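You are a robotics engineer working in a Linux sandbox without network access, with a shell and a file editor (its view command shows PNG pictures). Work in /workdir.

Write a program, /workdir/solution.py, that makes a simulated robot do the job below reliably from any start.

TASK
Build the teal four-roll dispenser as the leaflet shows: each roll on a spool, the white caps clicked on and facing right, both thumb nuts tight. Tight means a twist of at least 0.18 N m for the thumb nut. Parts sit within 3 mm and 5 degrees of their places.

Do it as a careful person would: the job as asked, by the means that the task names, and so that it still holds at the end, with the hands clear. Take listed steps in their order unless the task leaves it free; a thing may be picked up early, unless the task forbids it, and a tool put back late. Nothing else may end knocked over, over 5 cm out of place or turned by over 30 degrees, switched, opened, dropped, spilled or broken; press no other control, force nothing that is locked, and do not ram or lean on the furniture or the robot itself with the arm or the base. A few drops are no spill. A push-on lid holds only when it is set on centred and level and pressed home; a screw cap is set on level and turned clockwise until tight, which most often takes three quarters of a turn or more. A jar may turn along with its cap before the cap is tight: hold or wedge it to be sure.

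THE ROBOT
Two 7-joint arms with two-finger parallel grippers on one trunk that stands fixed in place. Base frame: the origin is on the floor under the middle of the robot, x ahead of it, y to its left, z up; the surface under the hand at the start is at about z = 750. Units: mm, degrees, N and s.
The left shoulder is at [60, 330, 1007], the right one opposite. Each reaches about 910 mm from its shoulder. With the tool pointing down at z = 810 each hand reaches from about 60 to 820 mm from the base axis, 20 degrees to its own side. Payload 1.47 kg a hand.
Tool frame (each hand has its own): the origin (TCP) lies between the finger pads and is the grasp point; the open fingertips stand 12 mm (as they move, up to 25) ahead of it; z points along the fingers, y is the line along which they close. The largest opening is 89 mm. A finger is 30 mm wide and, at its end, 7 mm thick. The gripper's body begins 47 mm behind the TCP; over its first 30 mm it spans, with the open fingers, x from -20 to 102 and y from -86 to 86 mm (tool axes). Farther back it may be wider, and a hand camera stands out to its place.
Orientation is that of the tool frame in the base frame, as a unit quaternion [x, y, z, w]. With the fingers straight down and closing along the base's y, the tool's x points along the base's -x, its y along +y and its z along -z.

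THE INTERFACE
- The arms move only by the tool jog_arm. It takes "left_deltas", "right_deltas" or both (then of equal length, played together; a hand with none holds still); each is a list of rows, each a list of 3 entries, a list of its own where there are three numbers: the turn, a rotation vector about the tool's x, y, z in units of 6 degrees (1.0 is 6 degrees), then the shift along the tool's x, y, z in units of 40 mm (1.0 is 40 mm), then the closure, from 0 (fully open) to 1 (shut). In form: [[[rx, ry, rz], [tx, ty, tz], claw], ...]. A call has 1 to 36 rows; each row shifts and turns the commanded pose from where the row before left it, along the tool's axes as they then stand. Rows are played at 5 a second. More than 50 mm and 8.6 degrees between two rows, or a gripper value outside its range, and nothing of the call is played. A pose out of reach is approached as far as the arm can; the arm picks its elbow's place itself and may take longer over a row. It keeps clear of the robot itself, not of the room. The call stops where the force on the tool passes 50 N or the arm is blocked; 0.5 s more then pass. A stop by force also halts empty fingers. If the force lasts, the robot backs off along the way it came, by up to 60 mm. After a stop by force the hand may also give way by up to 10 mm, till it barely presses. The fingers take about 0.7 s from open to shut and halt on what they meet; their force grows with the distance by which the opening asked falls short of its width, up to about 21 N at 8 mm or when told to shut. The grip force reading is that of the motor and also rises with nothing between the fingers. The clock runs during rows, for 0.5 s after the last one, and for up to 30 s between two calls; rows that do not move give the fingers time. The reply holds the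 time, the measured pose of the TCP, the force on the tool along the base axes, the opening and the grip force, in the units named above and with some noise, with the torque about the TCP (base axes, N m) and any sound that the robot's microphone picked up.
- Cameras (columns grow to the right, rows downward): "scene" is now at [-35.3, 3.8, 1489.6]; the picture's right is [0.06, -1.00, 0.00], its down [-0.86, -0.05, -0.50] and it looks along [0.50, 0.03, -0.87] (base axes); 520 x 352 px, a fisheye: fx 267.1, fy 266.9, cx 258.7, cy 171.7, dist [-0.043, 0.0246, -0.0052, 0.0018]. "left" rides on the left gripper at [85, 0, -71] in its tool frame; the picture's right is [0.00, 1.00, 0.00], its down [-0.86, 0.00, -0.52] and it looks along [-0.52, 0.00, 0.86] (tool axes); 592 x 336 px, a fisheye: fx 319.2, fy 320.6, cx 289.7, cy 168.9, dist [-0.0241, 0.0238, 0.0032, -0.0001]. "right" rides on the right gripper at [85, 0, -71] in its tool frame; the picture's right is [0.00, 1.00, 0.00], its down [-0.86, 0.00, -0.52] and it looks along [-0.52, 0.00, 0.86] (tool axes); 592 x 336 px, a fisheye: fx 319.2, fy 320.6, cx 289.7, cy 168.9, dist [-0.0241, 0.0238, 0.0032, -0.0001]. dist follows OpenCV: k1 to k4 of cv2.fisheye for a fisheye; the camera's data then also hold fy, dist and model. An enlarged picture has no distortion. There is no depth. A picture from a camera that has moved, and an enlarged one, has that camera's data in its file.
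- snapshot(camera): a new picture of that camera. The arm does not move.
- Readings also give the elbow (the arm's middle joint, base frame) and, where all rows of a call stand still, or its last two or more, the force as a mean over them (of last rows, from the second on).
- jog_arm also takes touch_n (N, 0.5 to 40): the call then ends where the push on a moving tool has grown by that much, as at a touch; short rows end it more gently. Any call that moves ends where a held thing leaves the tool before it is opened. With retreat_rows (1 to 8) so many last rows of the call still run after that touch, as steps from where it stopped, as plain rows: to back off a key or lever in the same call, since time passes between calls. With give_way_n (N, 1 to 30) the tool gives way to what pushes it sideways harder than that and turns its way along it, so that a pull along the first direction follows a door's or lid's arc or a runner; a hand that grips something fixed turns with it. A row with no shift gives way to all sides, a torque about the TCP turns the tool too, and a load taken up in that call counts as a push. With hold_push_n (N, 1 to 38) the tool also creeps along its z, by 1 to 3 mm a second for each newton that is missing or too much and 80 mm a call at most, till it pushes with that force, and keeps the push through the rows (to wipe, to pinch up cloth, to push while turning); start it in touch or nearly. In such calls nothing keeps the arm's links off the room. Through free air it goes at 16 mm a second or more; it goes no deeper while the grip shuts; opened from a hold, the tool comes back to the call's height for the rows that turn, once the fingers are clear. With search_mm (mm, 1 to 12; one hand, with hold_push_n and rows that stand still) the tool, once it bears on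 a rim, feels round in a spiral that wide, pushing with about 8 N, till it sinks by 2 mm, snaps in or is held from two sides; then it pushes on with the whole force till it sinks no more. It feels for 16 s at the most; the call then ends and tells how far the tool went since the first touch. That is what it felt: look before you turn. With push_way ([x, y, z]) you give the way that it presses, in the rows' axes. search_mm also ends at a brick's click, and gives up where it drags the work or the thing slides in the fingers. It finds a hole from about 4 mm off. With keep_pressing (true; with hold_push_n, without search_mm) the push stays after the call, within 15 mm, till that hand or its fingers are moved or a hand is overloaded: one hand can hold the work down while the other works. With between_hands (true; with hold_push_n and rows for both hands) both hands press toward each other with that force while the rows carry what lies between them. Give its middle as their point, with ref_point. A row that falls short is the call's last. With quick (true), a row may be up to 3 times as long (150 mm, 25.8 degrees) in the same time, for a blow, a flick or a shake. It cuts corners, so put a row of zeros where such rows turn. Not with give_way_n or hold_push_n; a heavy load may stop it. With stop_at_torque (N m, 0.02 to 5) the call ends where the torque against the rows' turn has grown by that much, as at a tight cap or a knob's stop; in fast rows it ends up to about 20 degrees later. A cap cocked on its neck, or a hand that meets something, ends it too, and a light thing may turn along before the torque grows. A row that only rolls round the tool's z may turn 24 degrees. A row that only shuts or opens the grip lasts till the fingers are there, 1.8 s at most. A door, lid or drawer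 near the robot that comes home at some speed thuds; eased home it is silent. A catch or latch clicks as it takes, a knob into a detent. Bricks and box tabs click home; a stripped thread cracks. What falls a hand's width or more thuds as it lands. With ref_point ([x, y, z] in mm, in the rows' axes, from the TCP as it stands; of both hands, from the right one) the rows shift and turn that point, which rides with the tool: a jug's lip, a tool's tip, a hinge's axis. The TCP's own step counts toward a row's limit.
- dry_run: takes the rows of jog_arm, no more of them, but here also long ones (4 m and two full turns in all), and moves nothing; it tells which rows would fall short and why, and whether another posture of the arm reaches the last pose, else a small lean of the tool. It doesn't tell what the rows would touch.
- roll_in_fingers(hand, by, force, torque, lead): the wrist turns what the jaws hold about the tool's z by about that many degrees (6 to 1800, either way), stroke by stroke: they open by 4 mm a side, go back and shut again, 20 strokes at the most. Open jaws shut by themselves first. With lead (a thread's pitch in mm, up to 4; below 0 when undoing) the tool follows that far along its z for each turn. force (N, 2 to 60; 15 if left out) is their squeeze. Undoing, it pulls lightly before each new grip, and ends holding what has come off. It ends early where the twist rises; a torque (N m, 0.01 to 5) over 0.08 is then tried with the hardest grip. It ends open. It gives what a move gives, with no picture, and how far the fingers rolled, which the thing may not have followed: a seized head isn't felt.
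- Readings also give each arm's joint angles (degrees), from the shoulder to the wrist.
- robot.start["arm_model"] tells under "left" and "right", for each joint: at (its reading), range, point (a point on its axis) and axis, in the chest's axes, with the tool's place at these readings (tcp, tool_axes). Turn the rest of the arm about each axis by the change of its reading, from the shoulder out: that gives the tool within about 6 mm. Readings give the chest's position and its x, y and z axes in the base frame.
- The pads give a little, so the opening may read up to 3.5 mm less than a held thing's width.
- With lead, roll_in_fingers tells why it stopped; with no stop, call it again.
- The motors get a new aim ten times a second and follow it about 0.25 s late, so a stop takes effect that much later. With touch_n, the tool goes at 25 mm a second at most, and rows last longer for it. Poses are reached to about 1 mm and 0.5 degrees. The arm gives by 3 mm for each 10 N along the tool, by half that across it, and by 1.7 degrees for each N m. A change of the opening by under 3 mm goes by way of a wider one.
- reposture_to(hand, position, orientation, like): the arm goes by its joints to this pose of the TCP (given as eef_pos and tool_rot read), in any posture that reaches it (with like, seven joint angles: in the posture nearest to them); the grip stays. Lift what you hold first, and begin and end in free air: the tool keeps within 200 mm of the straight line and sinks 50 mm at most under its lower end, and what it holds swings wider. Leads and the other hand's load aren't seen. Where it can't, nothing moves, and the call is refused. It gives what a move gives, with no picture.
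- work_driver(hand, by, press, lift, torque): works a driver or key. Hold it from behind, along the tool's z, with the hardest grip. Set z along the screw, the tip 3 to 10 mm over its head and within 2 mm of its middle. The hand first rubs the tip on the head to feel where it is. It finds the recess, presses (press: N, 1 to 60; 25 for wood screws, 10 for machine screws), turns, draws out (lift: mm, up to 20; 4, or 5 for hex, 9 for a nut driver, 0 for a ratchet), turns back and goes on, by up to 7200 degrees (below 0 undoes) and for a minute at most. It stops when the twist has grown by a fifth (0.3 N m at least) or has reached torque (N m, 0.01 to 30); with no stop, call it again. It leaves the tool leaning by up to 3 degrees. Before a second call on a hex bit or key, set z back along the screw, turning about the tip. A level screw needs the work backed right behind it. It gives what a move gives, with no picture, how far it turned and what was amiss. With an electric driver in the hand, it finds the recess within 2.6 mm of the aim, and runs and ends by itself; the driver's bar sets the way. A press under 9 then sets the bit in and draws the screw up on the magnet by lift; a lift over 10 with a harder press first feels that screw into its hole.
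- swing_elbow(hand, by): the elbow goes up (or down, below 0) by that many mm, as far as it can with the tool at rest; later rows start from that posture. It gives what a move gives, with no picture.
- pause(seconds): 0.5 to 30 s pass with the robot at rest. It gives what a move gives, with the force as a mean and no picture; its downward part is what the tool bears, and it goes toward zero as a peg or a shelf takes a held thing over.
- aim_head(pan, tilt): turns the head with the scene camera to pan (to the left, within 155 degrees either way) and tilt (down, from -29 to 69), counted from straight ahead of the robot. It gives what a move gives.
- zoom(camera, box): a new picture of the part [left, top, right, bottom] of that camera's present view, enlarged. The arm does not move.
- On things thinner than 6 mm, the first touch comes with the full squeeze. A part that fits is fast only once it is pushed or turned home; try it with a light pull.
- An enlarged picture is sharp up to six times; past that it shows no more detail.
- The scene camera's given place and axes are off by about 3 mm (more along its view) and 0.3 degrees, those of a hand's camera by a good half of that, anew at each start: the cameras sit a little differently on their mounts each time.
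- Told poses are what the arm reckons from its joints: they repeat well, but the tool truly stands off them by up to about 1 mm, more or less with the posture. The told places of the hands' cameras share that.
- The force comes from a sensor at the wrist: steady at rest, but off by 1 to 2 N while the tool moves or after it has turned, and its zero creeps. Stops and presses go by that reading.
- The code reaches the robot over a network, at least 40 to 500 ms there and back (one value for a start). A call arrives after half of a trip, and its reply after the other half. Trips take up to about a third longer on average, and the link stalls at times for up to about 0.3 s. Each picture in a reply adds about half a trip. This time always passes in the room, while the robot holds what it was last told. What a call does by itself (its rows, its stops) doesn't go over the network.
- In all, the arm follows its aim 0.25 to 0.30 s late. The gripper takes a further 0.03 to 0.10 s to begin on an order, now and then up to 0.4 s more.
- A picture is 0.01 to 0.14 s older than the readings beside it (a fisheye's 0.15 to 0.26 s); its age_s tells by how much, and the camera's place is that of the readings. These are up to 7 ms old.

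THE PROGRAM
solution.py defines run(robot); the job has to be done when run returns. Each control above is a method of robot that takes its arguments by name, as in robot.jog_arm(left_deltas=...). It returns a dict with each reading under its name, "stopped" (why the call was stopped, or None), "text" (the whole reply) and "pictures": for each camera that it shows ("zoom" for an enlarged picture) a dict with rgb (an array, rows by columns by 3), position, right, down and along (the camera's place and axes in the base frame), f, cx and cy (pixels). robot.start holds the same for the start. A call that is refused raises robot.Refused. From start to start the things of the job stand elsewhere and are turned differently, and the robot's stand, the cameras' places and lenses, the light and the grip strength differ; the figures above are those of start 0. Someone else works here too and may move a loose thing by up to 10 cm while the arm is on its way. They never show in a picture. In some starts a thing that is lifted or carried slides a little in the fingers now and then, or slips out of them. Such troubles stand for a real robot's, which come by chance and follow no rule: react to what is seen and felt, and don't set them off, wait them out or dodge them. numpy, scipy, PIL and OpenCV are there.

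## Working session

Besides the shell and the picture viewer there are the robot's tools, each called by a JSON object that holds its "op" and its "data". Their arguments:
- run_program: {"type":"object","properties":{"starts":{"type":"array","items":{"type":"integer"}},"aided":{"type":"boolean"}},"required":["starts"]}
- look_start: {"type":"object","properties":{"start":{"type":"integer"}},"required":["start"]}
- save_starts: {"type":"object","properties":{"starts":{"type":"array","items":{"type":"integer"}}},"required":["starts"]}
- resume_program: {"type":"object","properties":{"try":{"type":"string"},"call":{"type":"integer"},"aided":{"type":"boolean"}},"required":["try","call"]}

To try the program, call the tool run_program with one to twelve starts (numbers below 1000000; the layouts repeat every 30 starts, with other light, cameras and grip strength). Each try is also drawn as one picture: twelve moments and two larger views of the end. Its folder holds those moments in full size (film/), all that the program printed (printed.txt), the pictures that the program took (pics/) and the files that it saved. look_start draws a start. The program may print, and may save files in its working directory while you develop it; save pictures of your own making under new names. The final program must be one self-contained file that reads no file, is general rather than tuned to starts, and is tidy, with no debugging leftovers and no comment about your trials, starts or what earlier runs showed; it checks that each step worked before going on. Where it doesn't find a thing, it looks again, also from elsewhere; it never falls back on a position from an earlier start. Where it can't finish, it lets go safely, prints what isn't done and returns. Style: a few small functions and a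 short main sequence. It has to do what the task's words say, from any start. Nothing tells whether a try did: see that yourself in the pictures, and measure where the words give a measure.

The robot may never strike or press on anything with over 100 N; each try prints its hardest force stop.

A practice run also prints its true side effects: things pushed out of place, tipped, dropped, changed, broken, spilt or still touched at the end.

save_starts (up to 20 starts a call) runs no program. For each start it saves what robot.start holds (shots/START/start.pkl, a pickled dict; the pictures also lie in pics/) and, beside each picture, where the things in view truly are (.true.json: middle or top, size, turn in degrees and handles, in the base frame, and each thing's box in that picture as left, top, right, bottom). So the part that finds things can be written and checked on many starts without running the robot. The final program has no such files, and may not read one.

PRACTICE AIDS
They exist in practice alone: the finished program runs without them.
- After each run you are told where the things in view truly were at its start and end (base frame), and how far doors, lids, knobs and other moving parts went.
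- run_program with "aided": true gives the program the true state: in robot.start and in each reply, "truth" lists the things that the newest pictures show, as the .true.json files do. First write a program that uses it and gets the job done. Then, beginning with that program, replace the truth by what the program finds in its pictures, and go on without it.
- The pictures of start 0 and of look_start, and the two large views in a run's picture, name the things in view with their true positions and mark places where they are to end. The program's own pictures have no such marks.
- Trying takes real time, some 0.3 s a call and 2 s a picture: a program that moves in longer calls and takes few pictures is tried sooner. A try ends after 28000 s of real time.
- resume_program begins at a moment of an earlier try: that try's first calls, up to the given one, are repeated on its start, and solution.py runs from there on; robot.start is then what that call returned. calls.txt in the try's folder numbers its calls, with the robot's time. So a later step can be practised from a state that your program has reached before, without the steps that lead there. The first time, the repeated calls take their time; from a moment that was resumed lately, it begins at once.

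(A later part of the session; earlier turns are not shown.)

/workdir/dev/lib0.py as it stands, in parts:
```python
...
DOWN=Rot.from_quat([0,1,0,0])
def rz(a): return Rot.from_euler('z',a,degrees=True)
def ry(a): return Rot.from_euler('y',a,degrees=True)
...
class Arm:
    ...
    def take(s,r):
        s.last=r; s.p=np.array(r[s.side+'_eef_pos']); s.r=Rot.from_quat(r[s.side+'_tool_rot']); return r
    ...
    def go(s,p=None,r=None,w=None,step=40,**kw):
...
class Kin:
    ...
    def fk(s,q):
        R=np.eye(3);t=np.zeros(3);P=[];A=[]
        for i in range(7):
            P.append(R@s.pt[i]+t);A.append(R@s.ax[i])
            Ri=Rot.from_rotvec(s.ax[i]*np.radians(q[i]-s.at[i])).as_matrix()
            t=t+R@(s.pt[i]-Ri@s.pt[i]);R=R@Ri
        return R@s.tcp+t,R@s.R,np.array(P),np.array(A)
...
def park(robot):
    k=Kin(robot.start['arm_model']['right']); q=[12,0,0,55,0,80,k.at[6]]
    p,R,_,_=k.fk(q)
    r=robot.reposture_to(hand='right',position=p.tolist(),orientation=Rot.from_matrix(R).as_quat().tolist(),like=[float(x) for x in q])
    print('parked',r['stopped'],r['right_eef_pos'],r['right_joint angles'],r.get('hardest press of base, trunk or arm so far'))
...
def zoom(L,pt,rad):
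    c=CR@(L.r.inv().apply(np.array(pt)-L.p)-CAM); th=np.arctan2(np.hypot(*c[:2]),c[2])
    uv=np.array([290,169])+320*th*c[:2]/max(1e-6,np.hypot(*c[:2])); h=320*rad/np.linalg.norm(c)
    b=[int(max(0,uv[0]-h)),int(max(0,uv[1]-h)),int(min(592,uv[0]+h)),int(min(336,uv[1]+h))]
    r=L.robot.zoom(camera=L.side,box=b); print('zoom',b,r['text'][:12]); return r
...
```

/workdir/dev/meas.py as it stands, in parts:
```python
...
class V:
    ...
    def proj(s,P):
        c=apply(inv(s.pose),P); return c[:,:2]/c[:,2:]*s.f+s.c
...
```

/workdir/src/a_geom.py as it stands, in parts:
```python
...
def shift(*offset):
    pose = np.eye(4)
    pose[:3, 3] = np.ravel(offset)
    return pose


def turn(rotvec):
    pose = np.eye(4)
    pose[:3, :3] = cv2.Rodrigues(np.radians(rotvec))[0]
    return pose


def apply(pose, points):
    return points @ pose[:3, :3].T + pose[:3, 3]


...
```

View /workdir/pics/m2.png

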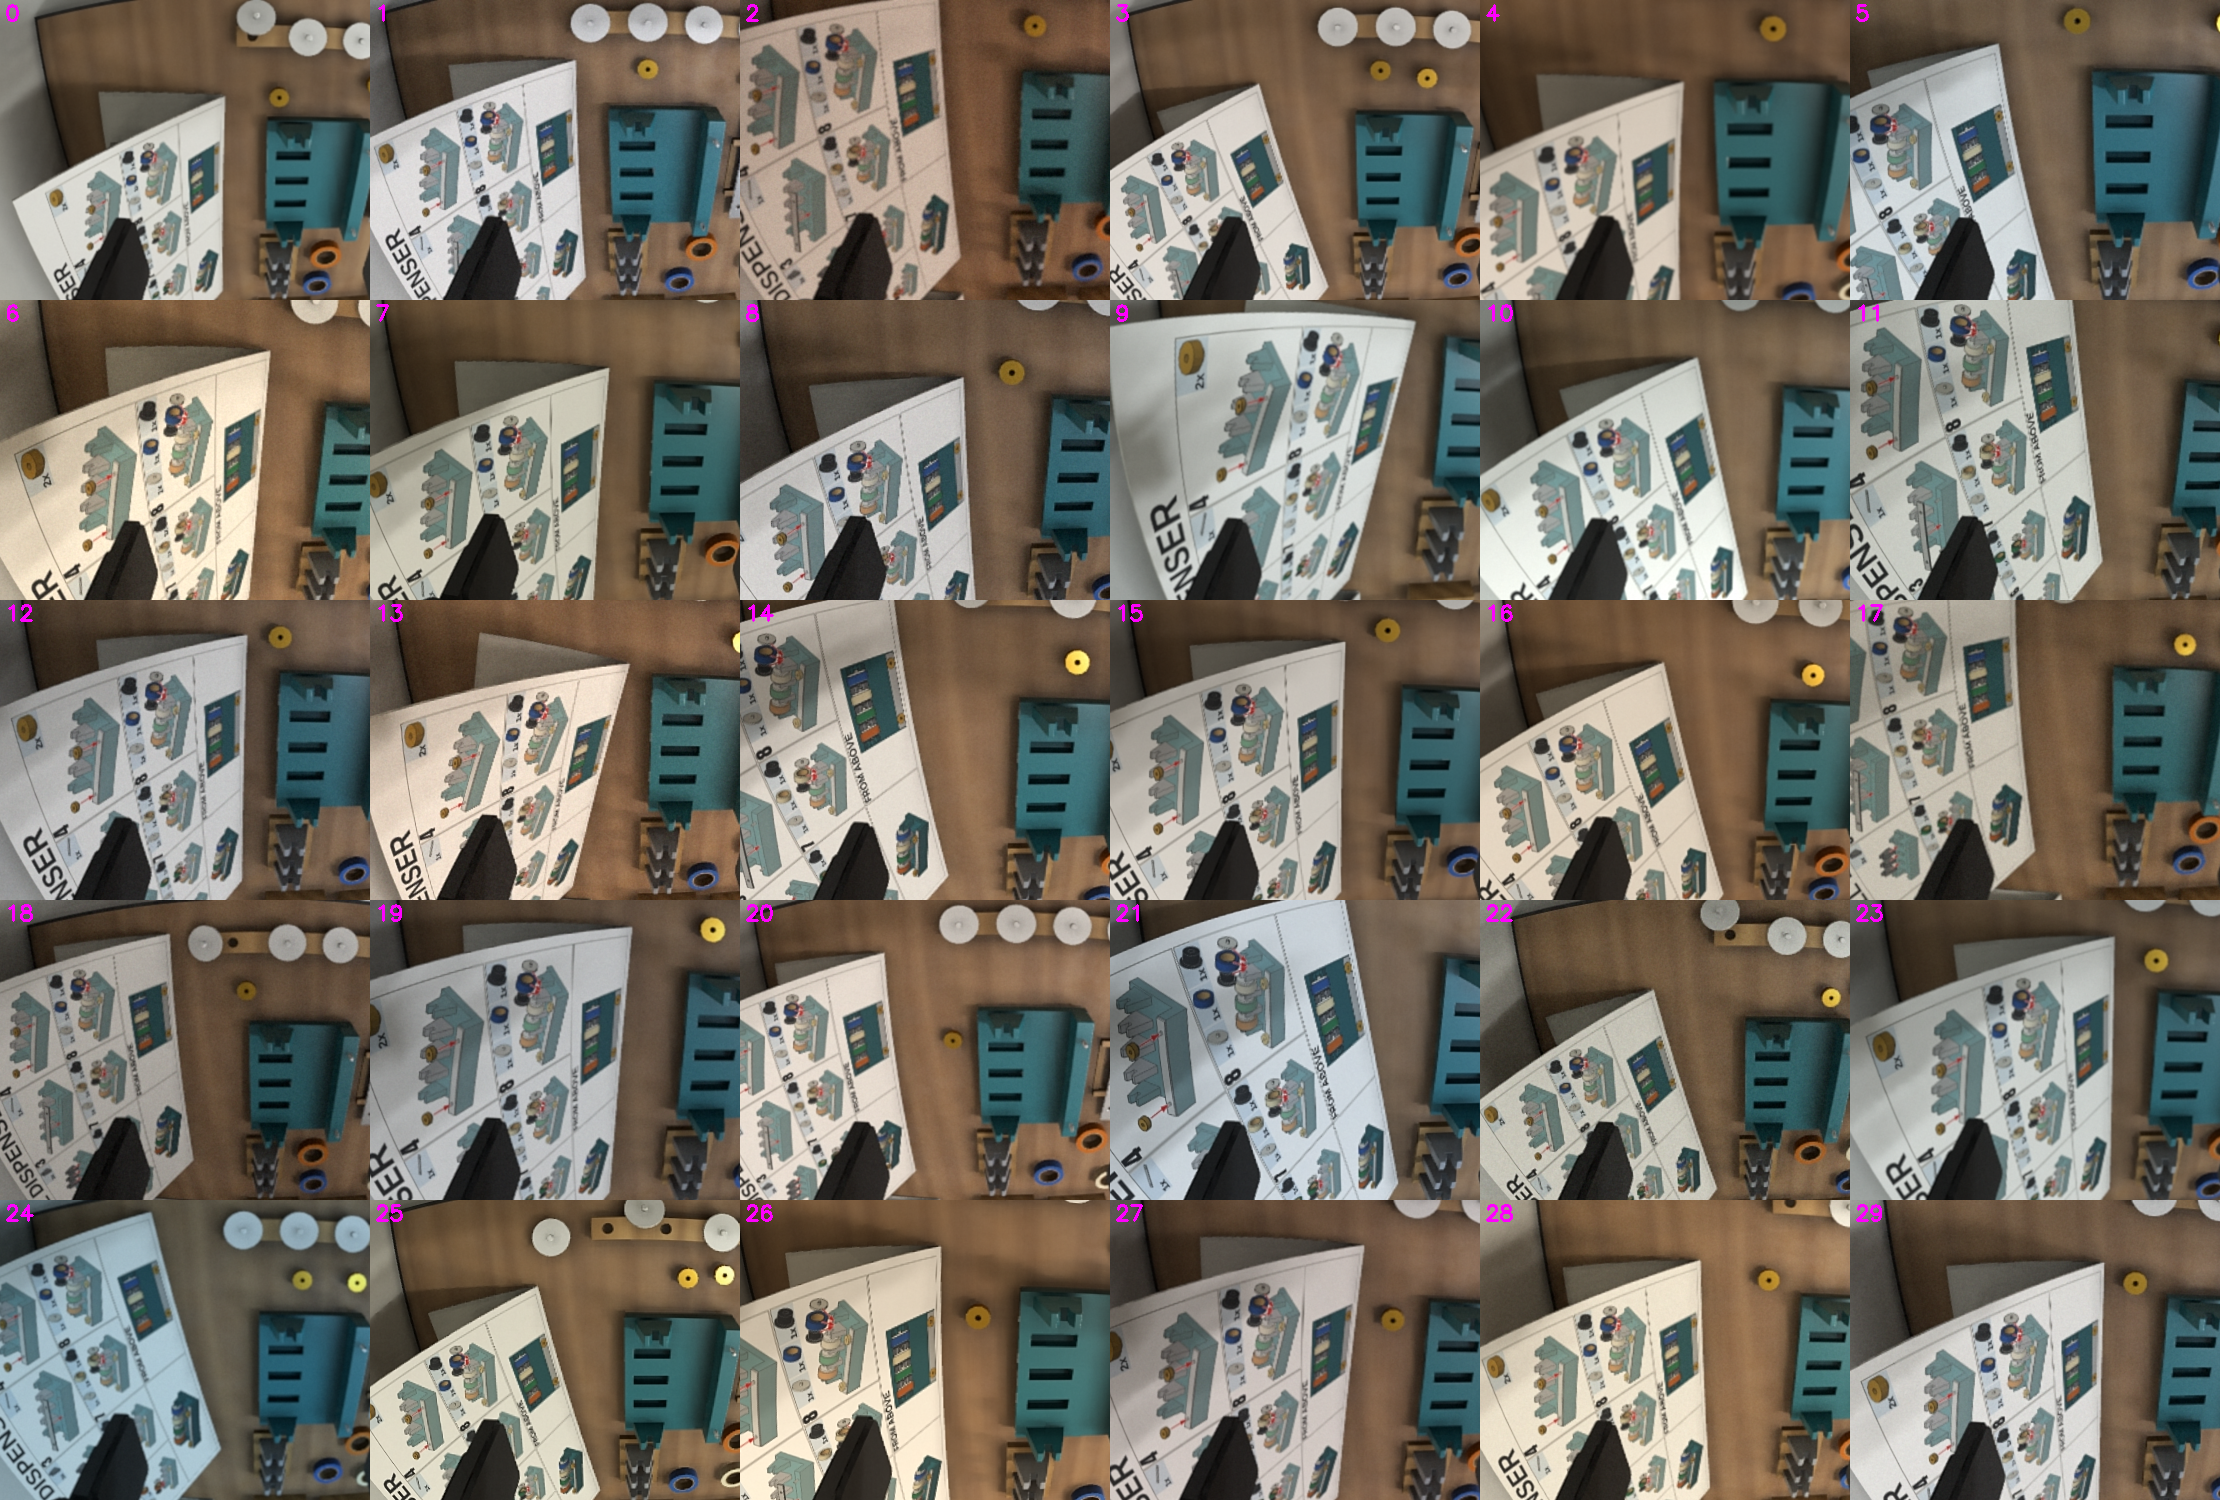

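```bash
cd /workdir/dev; ls ../runs/009_start9/pics/*zoom.png | xargs -n1 basename | tr '\n' ' '; cat > grip.py <<'E'
from meas import *
import glob
F=sorted(glob.glob('../runs/009_start9/pics/*zoom.png'))
out=[]
for f,yaw,ax,off in ((F[0],0,1,15),(F[2],0,1,15),(F[4],0,1,15),(F[6],90,0,0)):
    v=V(f); T=shift(510.6,99.4,1245.4)@turn(Z*yaw)@turn(Y*180)
    a,z=np.meshgrid(np.arange(-110,140,.5),np.arange(-260,40,.5))
    P=np.zeros(a.shape+(3,)); P[...,ax]=a; P[...,2]=z; P[...,1-ax]=off
    u=v.proj(apply(T,P.reshape(-1,3))).reshape(a.shape+(2,)).astype(np.float32)
    im=cv2.remap((255*(v.rgb/255.)**.6).astype(np.uint8),u,None,cv2.INTER_CUBIC)
    for g in range(-100,140,20): cv2.line(im,((g+110)*2,0),((g+110)*2,600),(255,0,0),1); cv2.putText(im,str(g),((g+110)*2,595),0,.35,(255,255,0))
    for g in range(-240,40,20): cv2.line(im,(0,(g+260)*2),(500,(g+260)*2),(255,0,0),1); cv2.putText(im,str(g),(0,(g+260)*2),0,.35,(255,255,0))
    out.append(im)
h=[cv2.resize((255*(V(F[i]).rgb/255.)**.6).astype(np.uint8),(666,666)) for i in (1,3,5)]
for i in (1,3,5): print(V(F[i]).f,V(F[i]).c)
Image.fromarray(np.vstack([np.hstack(out)[:,:1998],np.hstack(h)])).save('../pics/m.png')
E
python3 grip.py
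```

```text
006_zoom.png 007_zoom.png 010_zoom.png 011_zoom.png 015_zoom.png 016_zoom.png 019_zoom.png 023_zoom.png 414.2 [295.1 138.8]
414.2 [295.1 138.8]
414.2 [295.1 138.8]
```

View /workdir/pics/m.png

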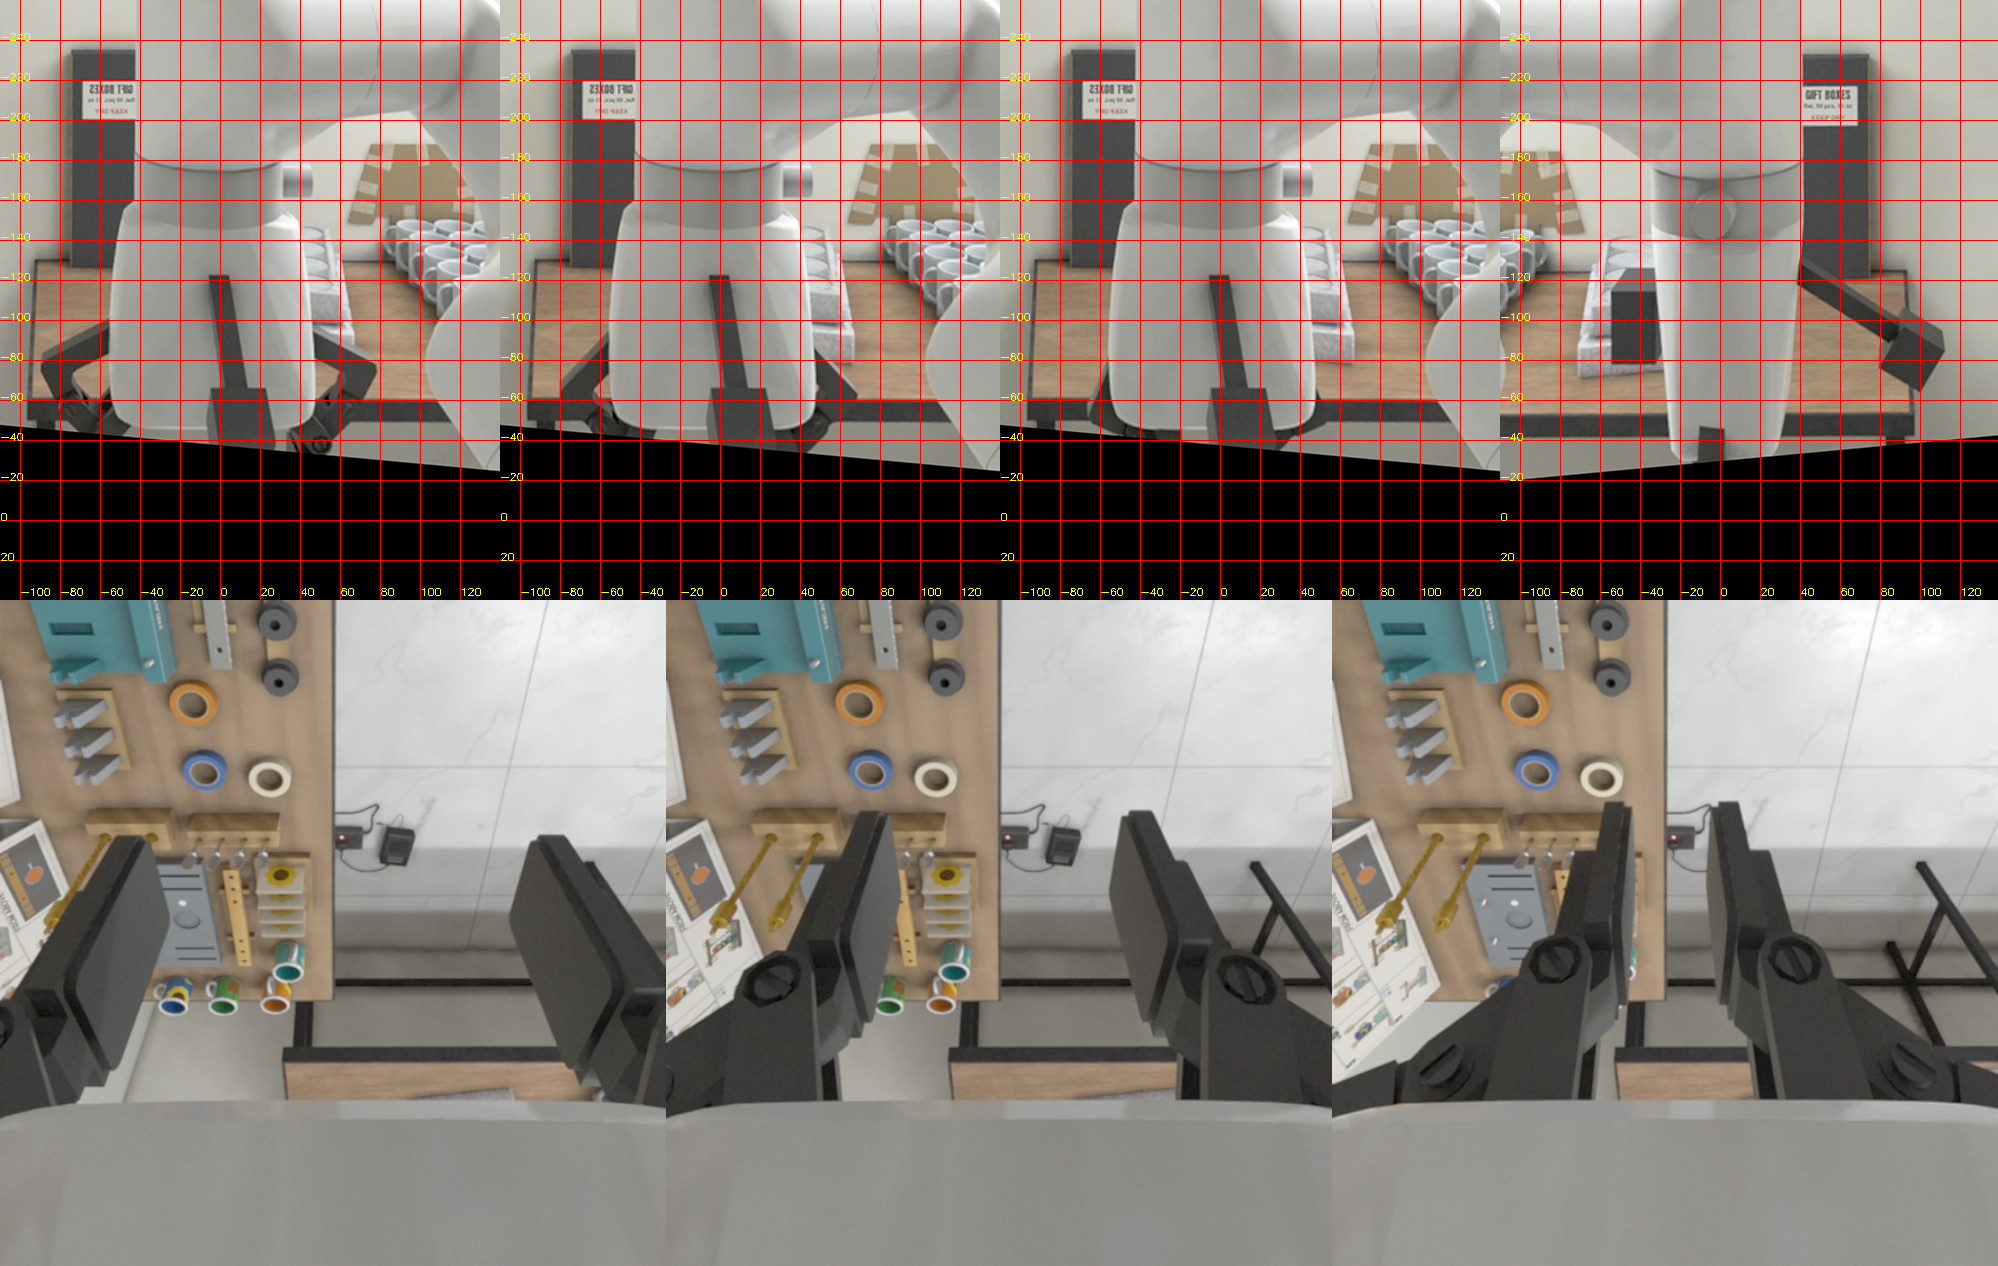

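```bash
cd /workdir; cat dev/lib0.py > solution.py; cat >> solution.py <<'E'
def run(robot):
    L=Arm(robot,'left'); park(robot)
    robot.aim_head(pan=0,tilt=28)
    for a,w in ((0,89),(0,58),(0,20),(90,20)):
        L.go([400,0,1250],ry(28)*rz(a)*DOWN,w); L.go(); print(L.last['left_tool_rot'])
        robot.zoom(camera='scene',box=[200,125,320,245])
E
```

```text
(no output)
```

{"op": "run_program", "data": {"starts": [6], "aided": true}}

```text
start 6: the program ran to its end; ended at 19 s after 14 calls; force stops 0; side effects: none; picture: runs/010_start6/film.png
truly, at the start (base frame, mm): reel support middle [762.0, -122.0, 785.0], turned 180.0 degrees; reel support middle [720.0, -122.0, 785.0], turned 180.0 degrees; reel support middle [678.0, -122.0, 785.0], turned 180.0 degrees; tape spool middle [640.0, 133.0, 771.0], turned 180.0 degrees; orange tape roll middle [697.0, -4.0, 759.0], turned 163.0 degrees; tape spool middle [570.0, 133.0, 771.0], turned -180.0 degrees; green tape roll middle [293.0, 119.0, 759.0], turned 10.0 degrees; tape spool middle [500.0, 133.0, 771.0], turned -180.0 degrees; cream tape roll middle [721.0, 122.0, 759.0], turned -139.0 degrees; tape spool middle [430.0, 133.0, 771.0], turned -180.0 degrees; blue tape roll middle [790.0, 7.0, 759.0], turned 47.0 degrees; tear plate middle [497.0, 72.0, 764.0], turned -177.0 degrees; spool cap middle [323.0, 43.0, 765.0], turned -180.0 degrees; spool cap middle [323.0, -27.0, 765.0], turned 180.0 degrees; spool cap middle [323.0, -97.0, 765.0], turned 180.0 degrees; spool cap middle [323.0, -167.0, 765.0], turned -180.0 degrees
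truly, at the end (base frame, mm): reel support middle [762.0, -122.0, 785.0], turned 180.0 degrees; reel support middle [720.0, -122.0, 785.0], turned 180.0 degrees; reel support middle [678.0, -122.0, 785.0], turned 180.0 degrees; tape spool middle [640.0, 133.0, 771.0], turned 180.0 degrees; orange tape roll middle [697.0, -4.0, 759.0], turned 163.0 degrees; tape spool middle [570.0, 133.0, 771.0], turned -180.0 degrees; green tape roll middle [293.0, 119.0, 759.0], turned 10.0 degrees; tape spool middle [500.0, 133.0, 771.0], turned -180.0 degrees; cream tape roll middle [721.0, 122.0, 759.0], turned -139.0 degrees; tape spool middle [430.0, 133.0, 771.0], turned -180.0 degrees; blue tape roll middle [790.0, 7.0, 759.0], turned 47.0 degrees; tear plate middle [497.0, 72.0, 764.0], turned -177.0 degrees; spool cap middle [323.0, 43.0, 765.0], turned -180.0 degrees; spool cap middle [323.0, -27.0, 765.0], turned 180.0 degrees; spool cap middle [323.0, -97.0, 765.0], turned 180.0 degrees; spool cap middle [323.0, -167.0, 765.0], turned -180.0 degrees
parked None [565.0, -222.7, 1440.3] [16.7, 0.3, -4.8, 54.3, 0.0, 80.5, -159.1] None
left at [ 404.9   29.2 1212.6] err [  4.9  29.2 -37.4] 4.7 J [34.3, 34.0, -6.7, 25.7, 22.8, 139.1, -137.1] E [235.0, 219.1, 1221.0] F [0.1, 0.8, 0.7] w 88.9
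left at [ 405.    29.3 1212.2] err [  5.   29.3 -37.8] 4.59 J [34.2, 34.0, -6.7, 25.7, 22.8, 139.1, -137.0] E [235.0, 219.1, 1221.0] F [0.0, 0.8, 0.6] w 88.9
[-0.001, 0.979, -0.003, -0.203]
left at [ 404.9   29.3 1212.3] err [  4.9  29.3 -37.7] 4.59 J [34.2, 34.0, -6.7, 25.7, 22.8, 139.1, -137.0] E [235.0, 219.1, 1221.0] F [0.1, 0.6, 0.6] w 58.0
left at [ 404.9   29.3 1212.3] err [  4.9  29.3 -37.7] 4.59 J [34.2, 34.0, -6.7, 25.7, 22.8, 139.1, -137.0] E [235.0, 219.1, 1221.0] F [0.1, 0.7, 0.7] w 58.0
[-0.001, 0.979, -0.003, -0.203]
left at [ 404.9   29.3 1212.3] err [  4.9  29.3 -37.7] 4.59 J [34.2, 34.0, -6.7, 25.7, 22.8, 139.1, -137.0] E [235.0, 219.1, 1221.0] F [0.1, 0.7, 0.7] w 20.2
left at [ 404.9   29.3 1212.3] err [  4.9  29.3 -37.7] 4.59 J [34.2, 34.0, -6.7, 25.7, 22.8, 139.1, -137.0] E [235.0, 219.1, 1221.0] F [0.1, 0.9, 0.7] w 20.2
[-0.001, 0.979, -0.003, -0.203]
left at [ 404.8   29.1 1212.1] err [  4.8  29.1 -37.9] 4.59 J [35.1, 34.8, -9.9, 24.4, 25.0, 140.0, -47.4] E [237.0, 216.9, 1218.1] F [2.0, 1.3, -1.6] w 20.2
left at [ 404.5   29.3 1212.5] err [  4.5  29.3 -37.5] 4.59 J [35.0, 34.7, -9.8, 24.4, 25.0, 140.0, -47.5] E [237.0, 216.9, 1218.1] F [1.7, 1.3, -1.4] w 20.2
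[-0.692, 0.693, 0.142, -0.145]
```

```bash
cd /workdir/dev; cat > grip.py <<'E'
from meas import *
import glob
F=sorted(glob.glob('../runs/010_start6/pics/*zoom.png'))
out=[]
q0=[-0.001, 0.979, -0.003, -0.203]
for f,q,ax,off in ((F[0],q0,1,12),(F[1],q0,1,12),(F[2],q0,1,12),(F[3],[-0.692, 0.693, 0.142, -0.145],0,15)):
    v=V(f); T=shift(404.9,29.3,1212.3); T[:3,:3]=Rotation.from_quat(q).as_matrix()
    a,z=np.meshgrid(np.arange(-100,120,.25),np.arange(-140,40,.25))
    P=np.zeros(a.shape+(3,)); P[...,ax]=a; P[...,2]=z; P[...,1-ax]=off
    u=v.proj(apply(T,P.reshape(-1,3))).reshape(a.shape+(2,)).astype(np.float32)
    im=cv2.remap((255*(v.rgb/255.)**.6).astype(np.uint8),u,None,cv2.INTER_CUBIC)
    for g in range(-100,120,10): cv2.line(im,((g+100)*4,0),((g+100)*4,720),(255,0,0),1); cv2.putText(im,str(g),((g+100)*4,715),0,.35,(255,255,0))
    for g in range(-140,40,10): cv2.line(im,(0,(g+140)*4),(880,(g+140)*4),(255,0,0),1); cv2.putText(im,str(g),(0,(g+140)*4),0,.35,(255,255,0))
    out.append(im)
Image.fromarray(np.vstack([np.hstack(out[:2]),np.hstack(out[2:])])).save('../pics/m.png')
E
python3 grip.py
```

```text
(no output)
```

View /workdir/pics/m.png

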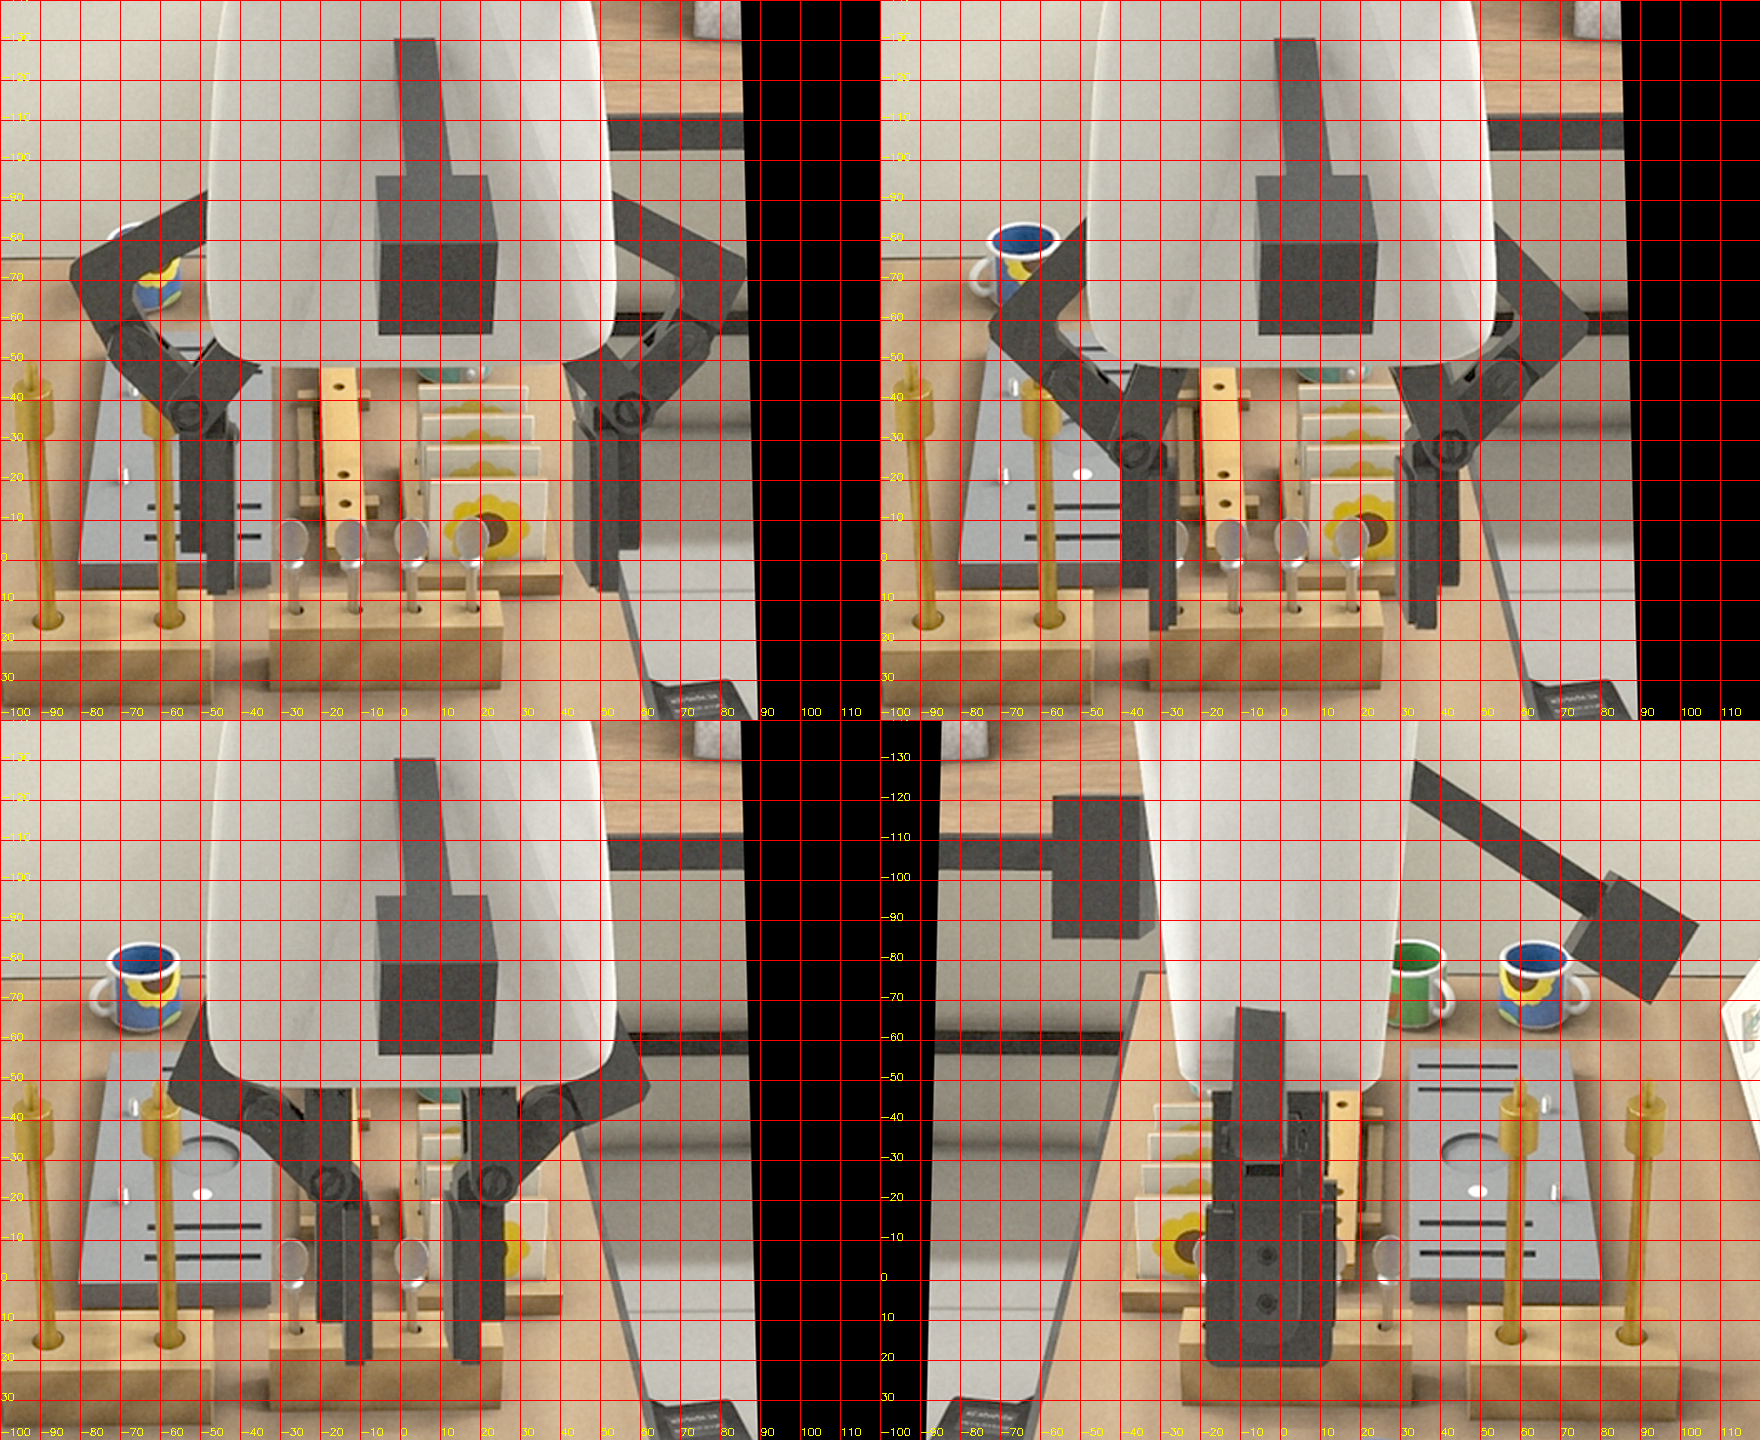

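```bash
cd /workdir; cat dev/lib0.py > solution.py; cat >> solution.py <<'E'
def szoom(robot,c,pts):
    d=(np.array(pts)-c['position'])@np.array([c['right'],c['down'],c['along']]).T
    r=np.hypot(d[:,0],d[:,1]); uv=d[:,:2]/r[:,None]*np.arctan2(r,d[:,2])[:,None]*c['f']+[c['cx'],c['cy']]
    return robot.zoom(camera='scene',box=[int(x) for x in (*uv.min(0),*uv.max(0))])
def run(robot):
    y0=max(t['centre'][1] for t in robot.start['truth'] if t['name']=='tape spool' and t['centre'][2]==771)-133
    for side,q in (('right',[12,0,0,55,0,80,0]),('left',[0,-10,0,110,0,80,0])):
        p,R,_,_=Kin(robot.start['arm_model'][side]).fk(q)
        r=robot.reposture_to(hand=side,position=p.tolist(),orientation=Rot.from_matrix(R).as_quat().tolist(),like=q)
        if r['stopped']: print(r['text'])
    L=Arm(robot,'left'); L.take(r); L.cp,L.cr=L.p,L.r
    robot.aim_head(pan=-8,tilt=50)
    c=robot.snapshot(camera='scene')['pictures']['scene']
    robot.zoom(camera='scene',box=[140,60,390,310])
    szoom(robot,c,[[x,y+y0,760] for x in (250,850) for y in (-270,200)])
    L.go([520,50+y0,1150],rz(90)*ry(15)*DOWN); L.go()
    robot.zoom(camera='left',box=[115,60,465,200])
E
```

```text
(no output)
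```

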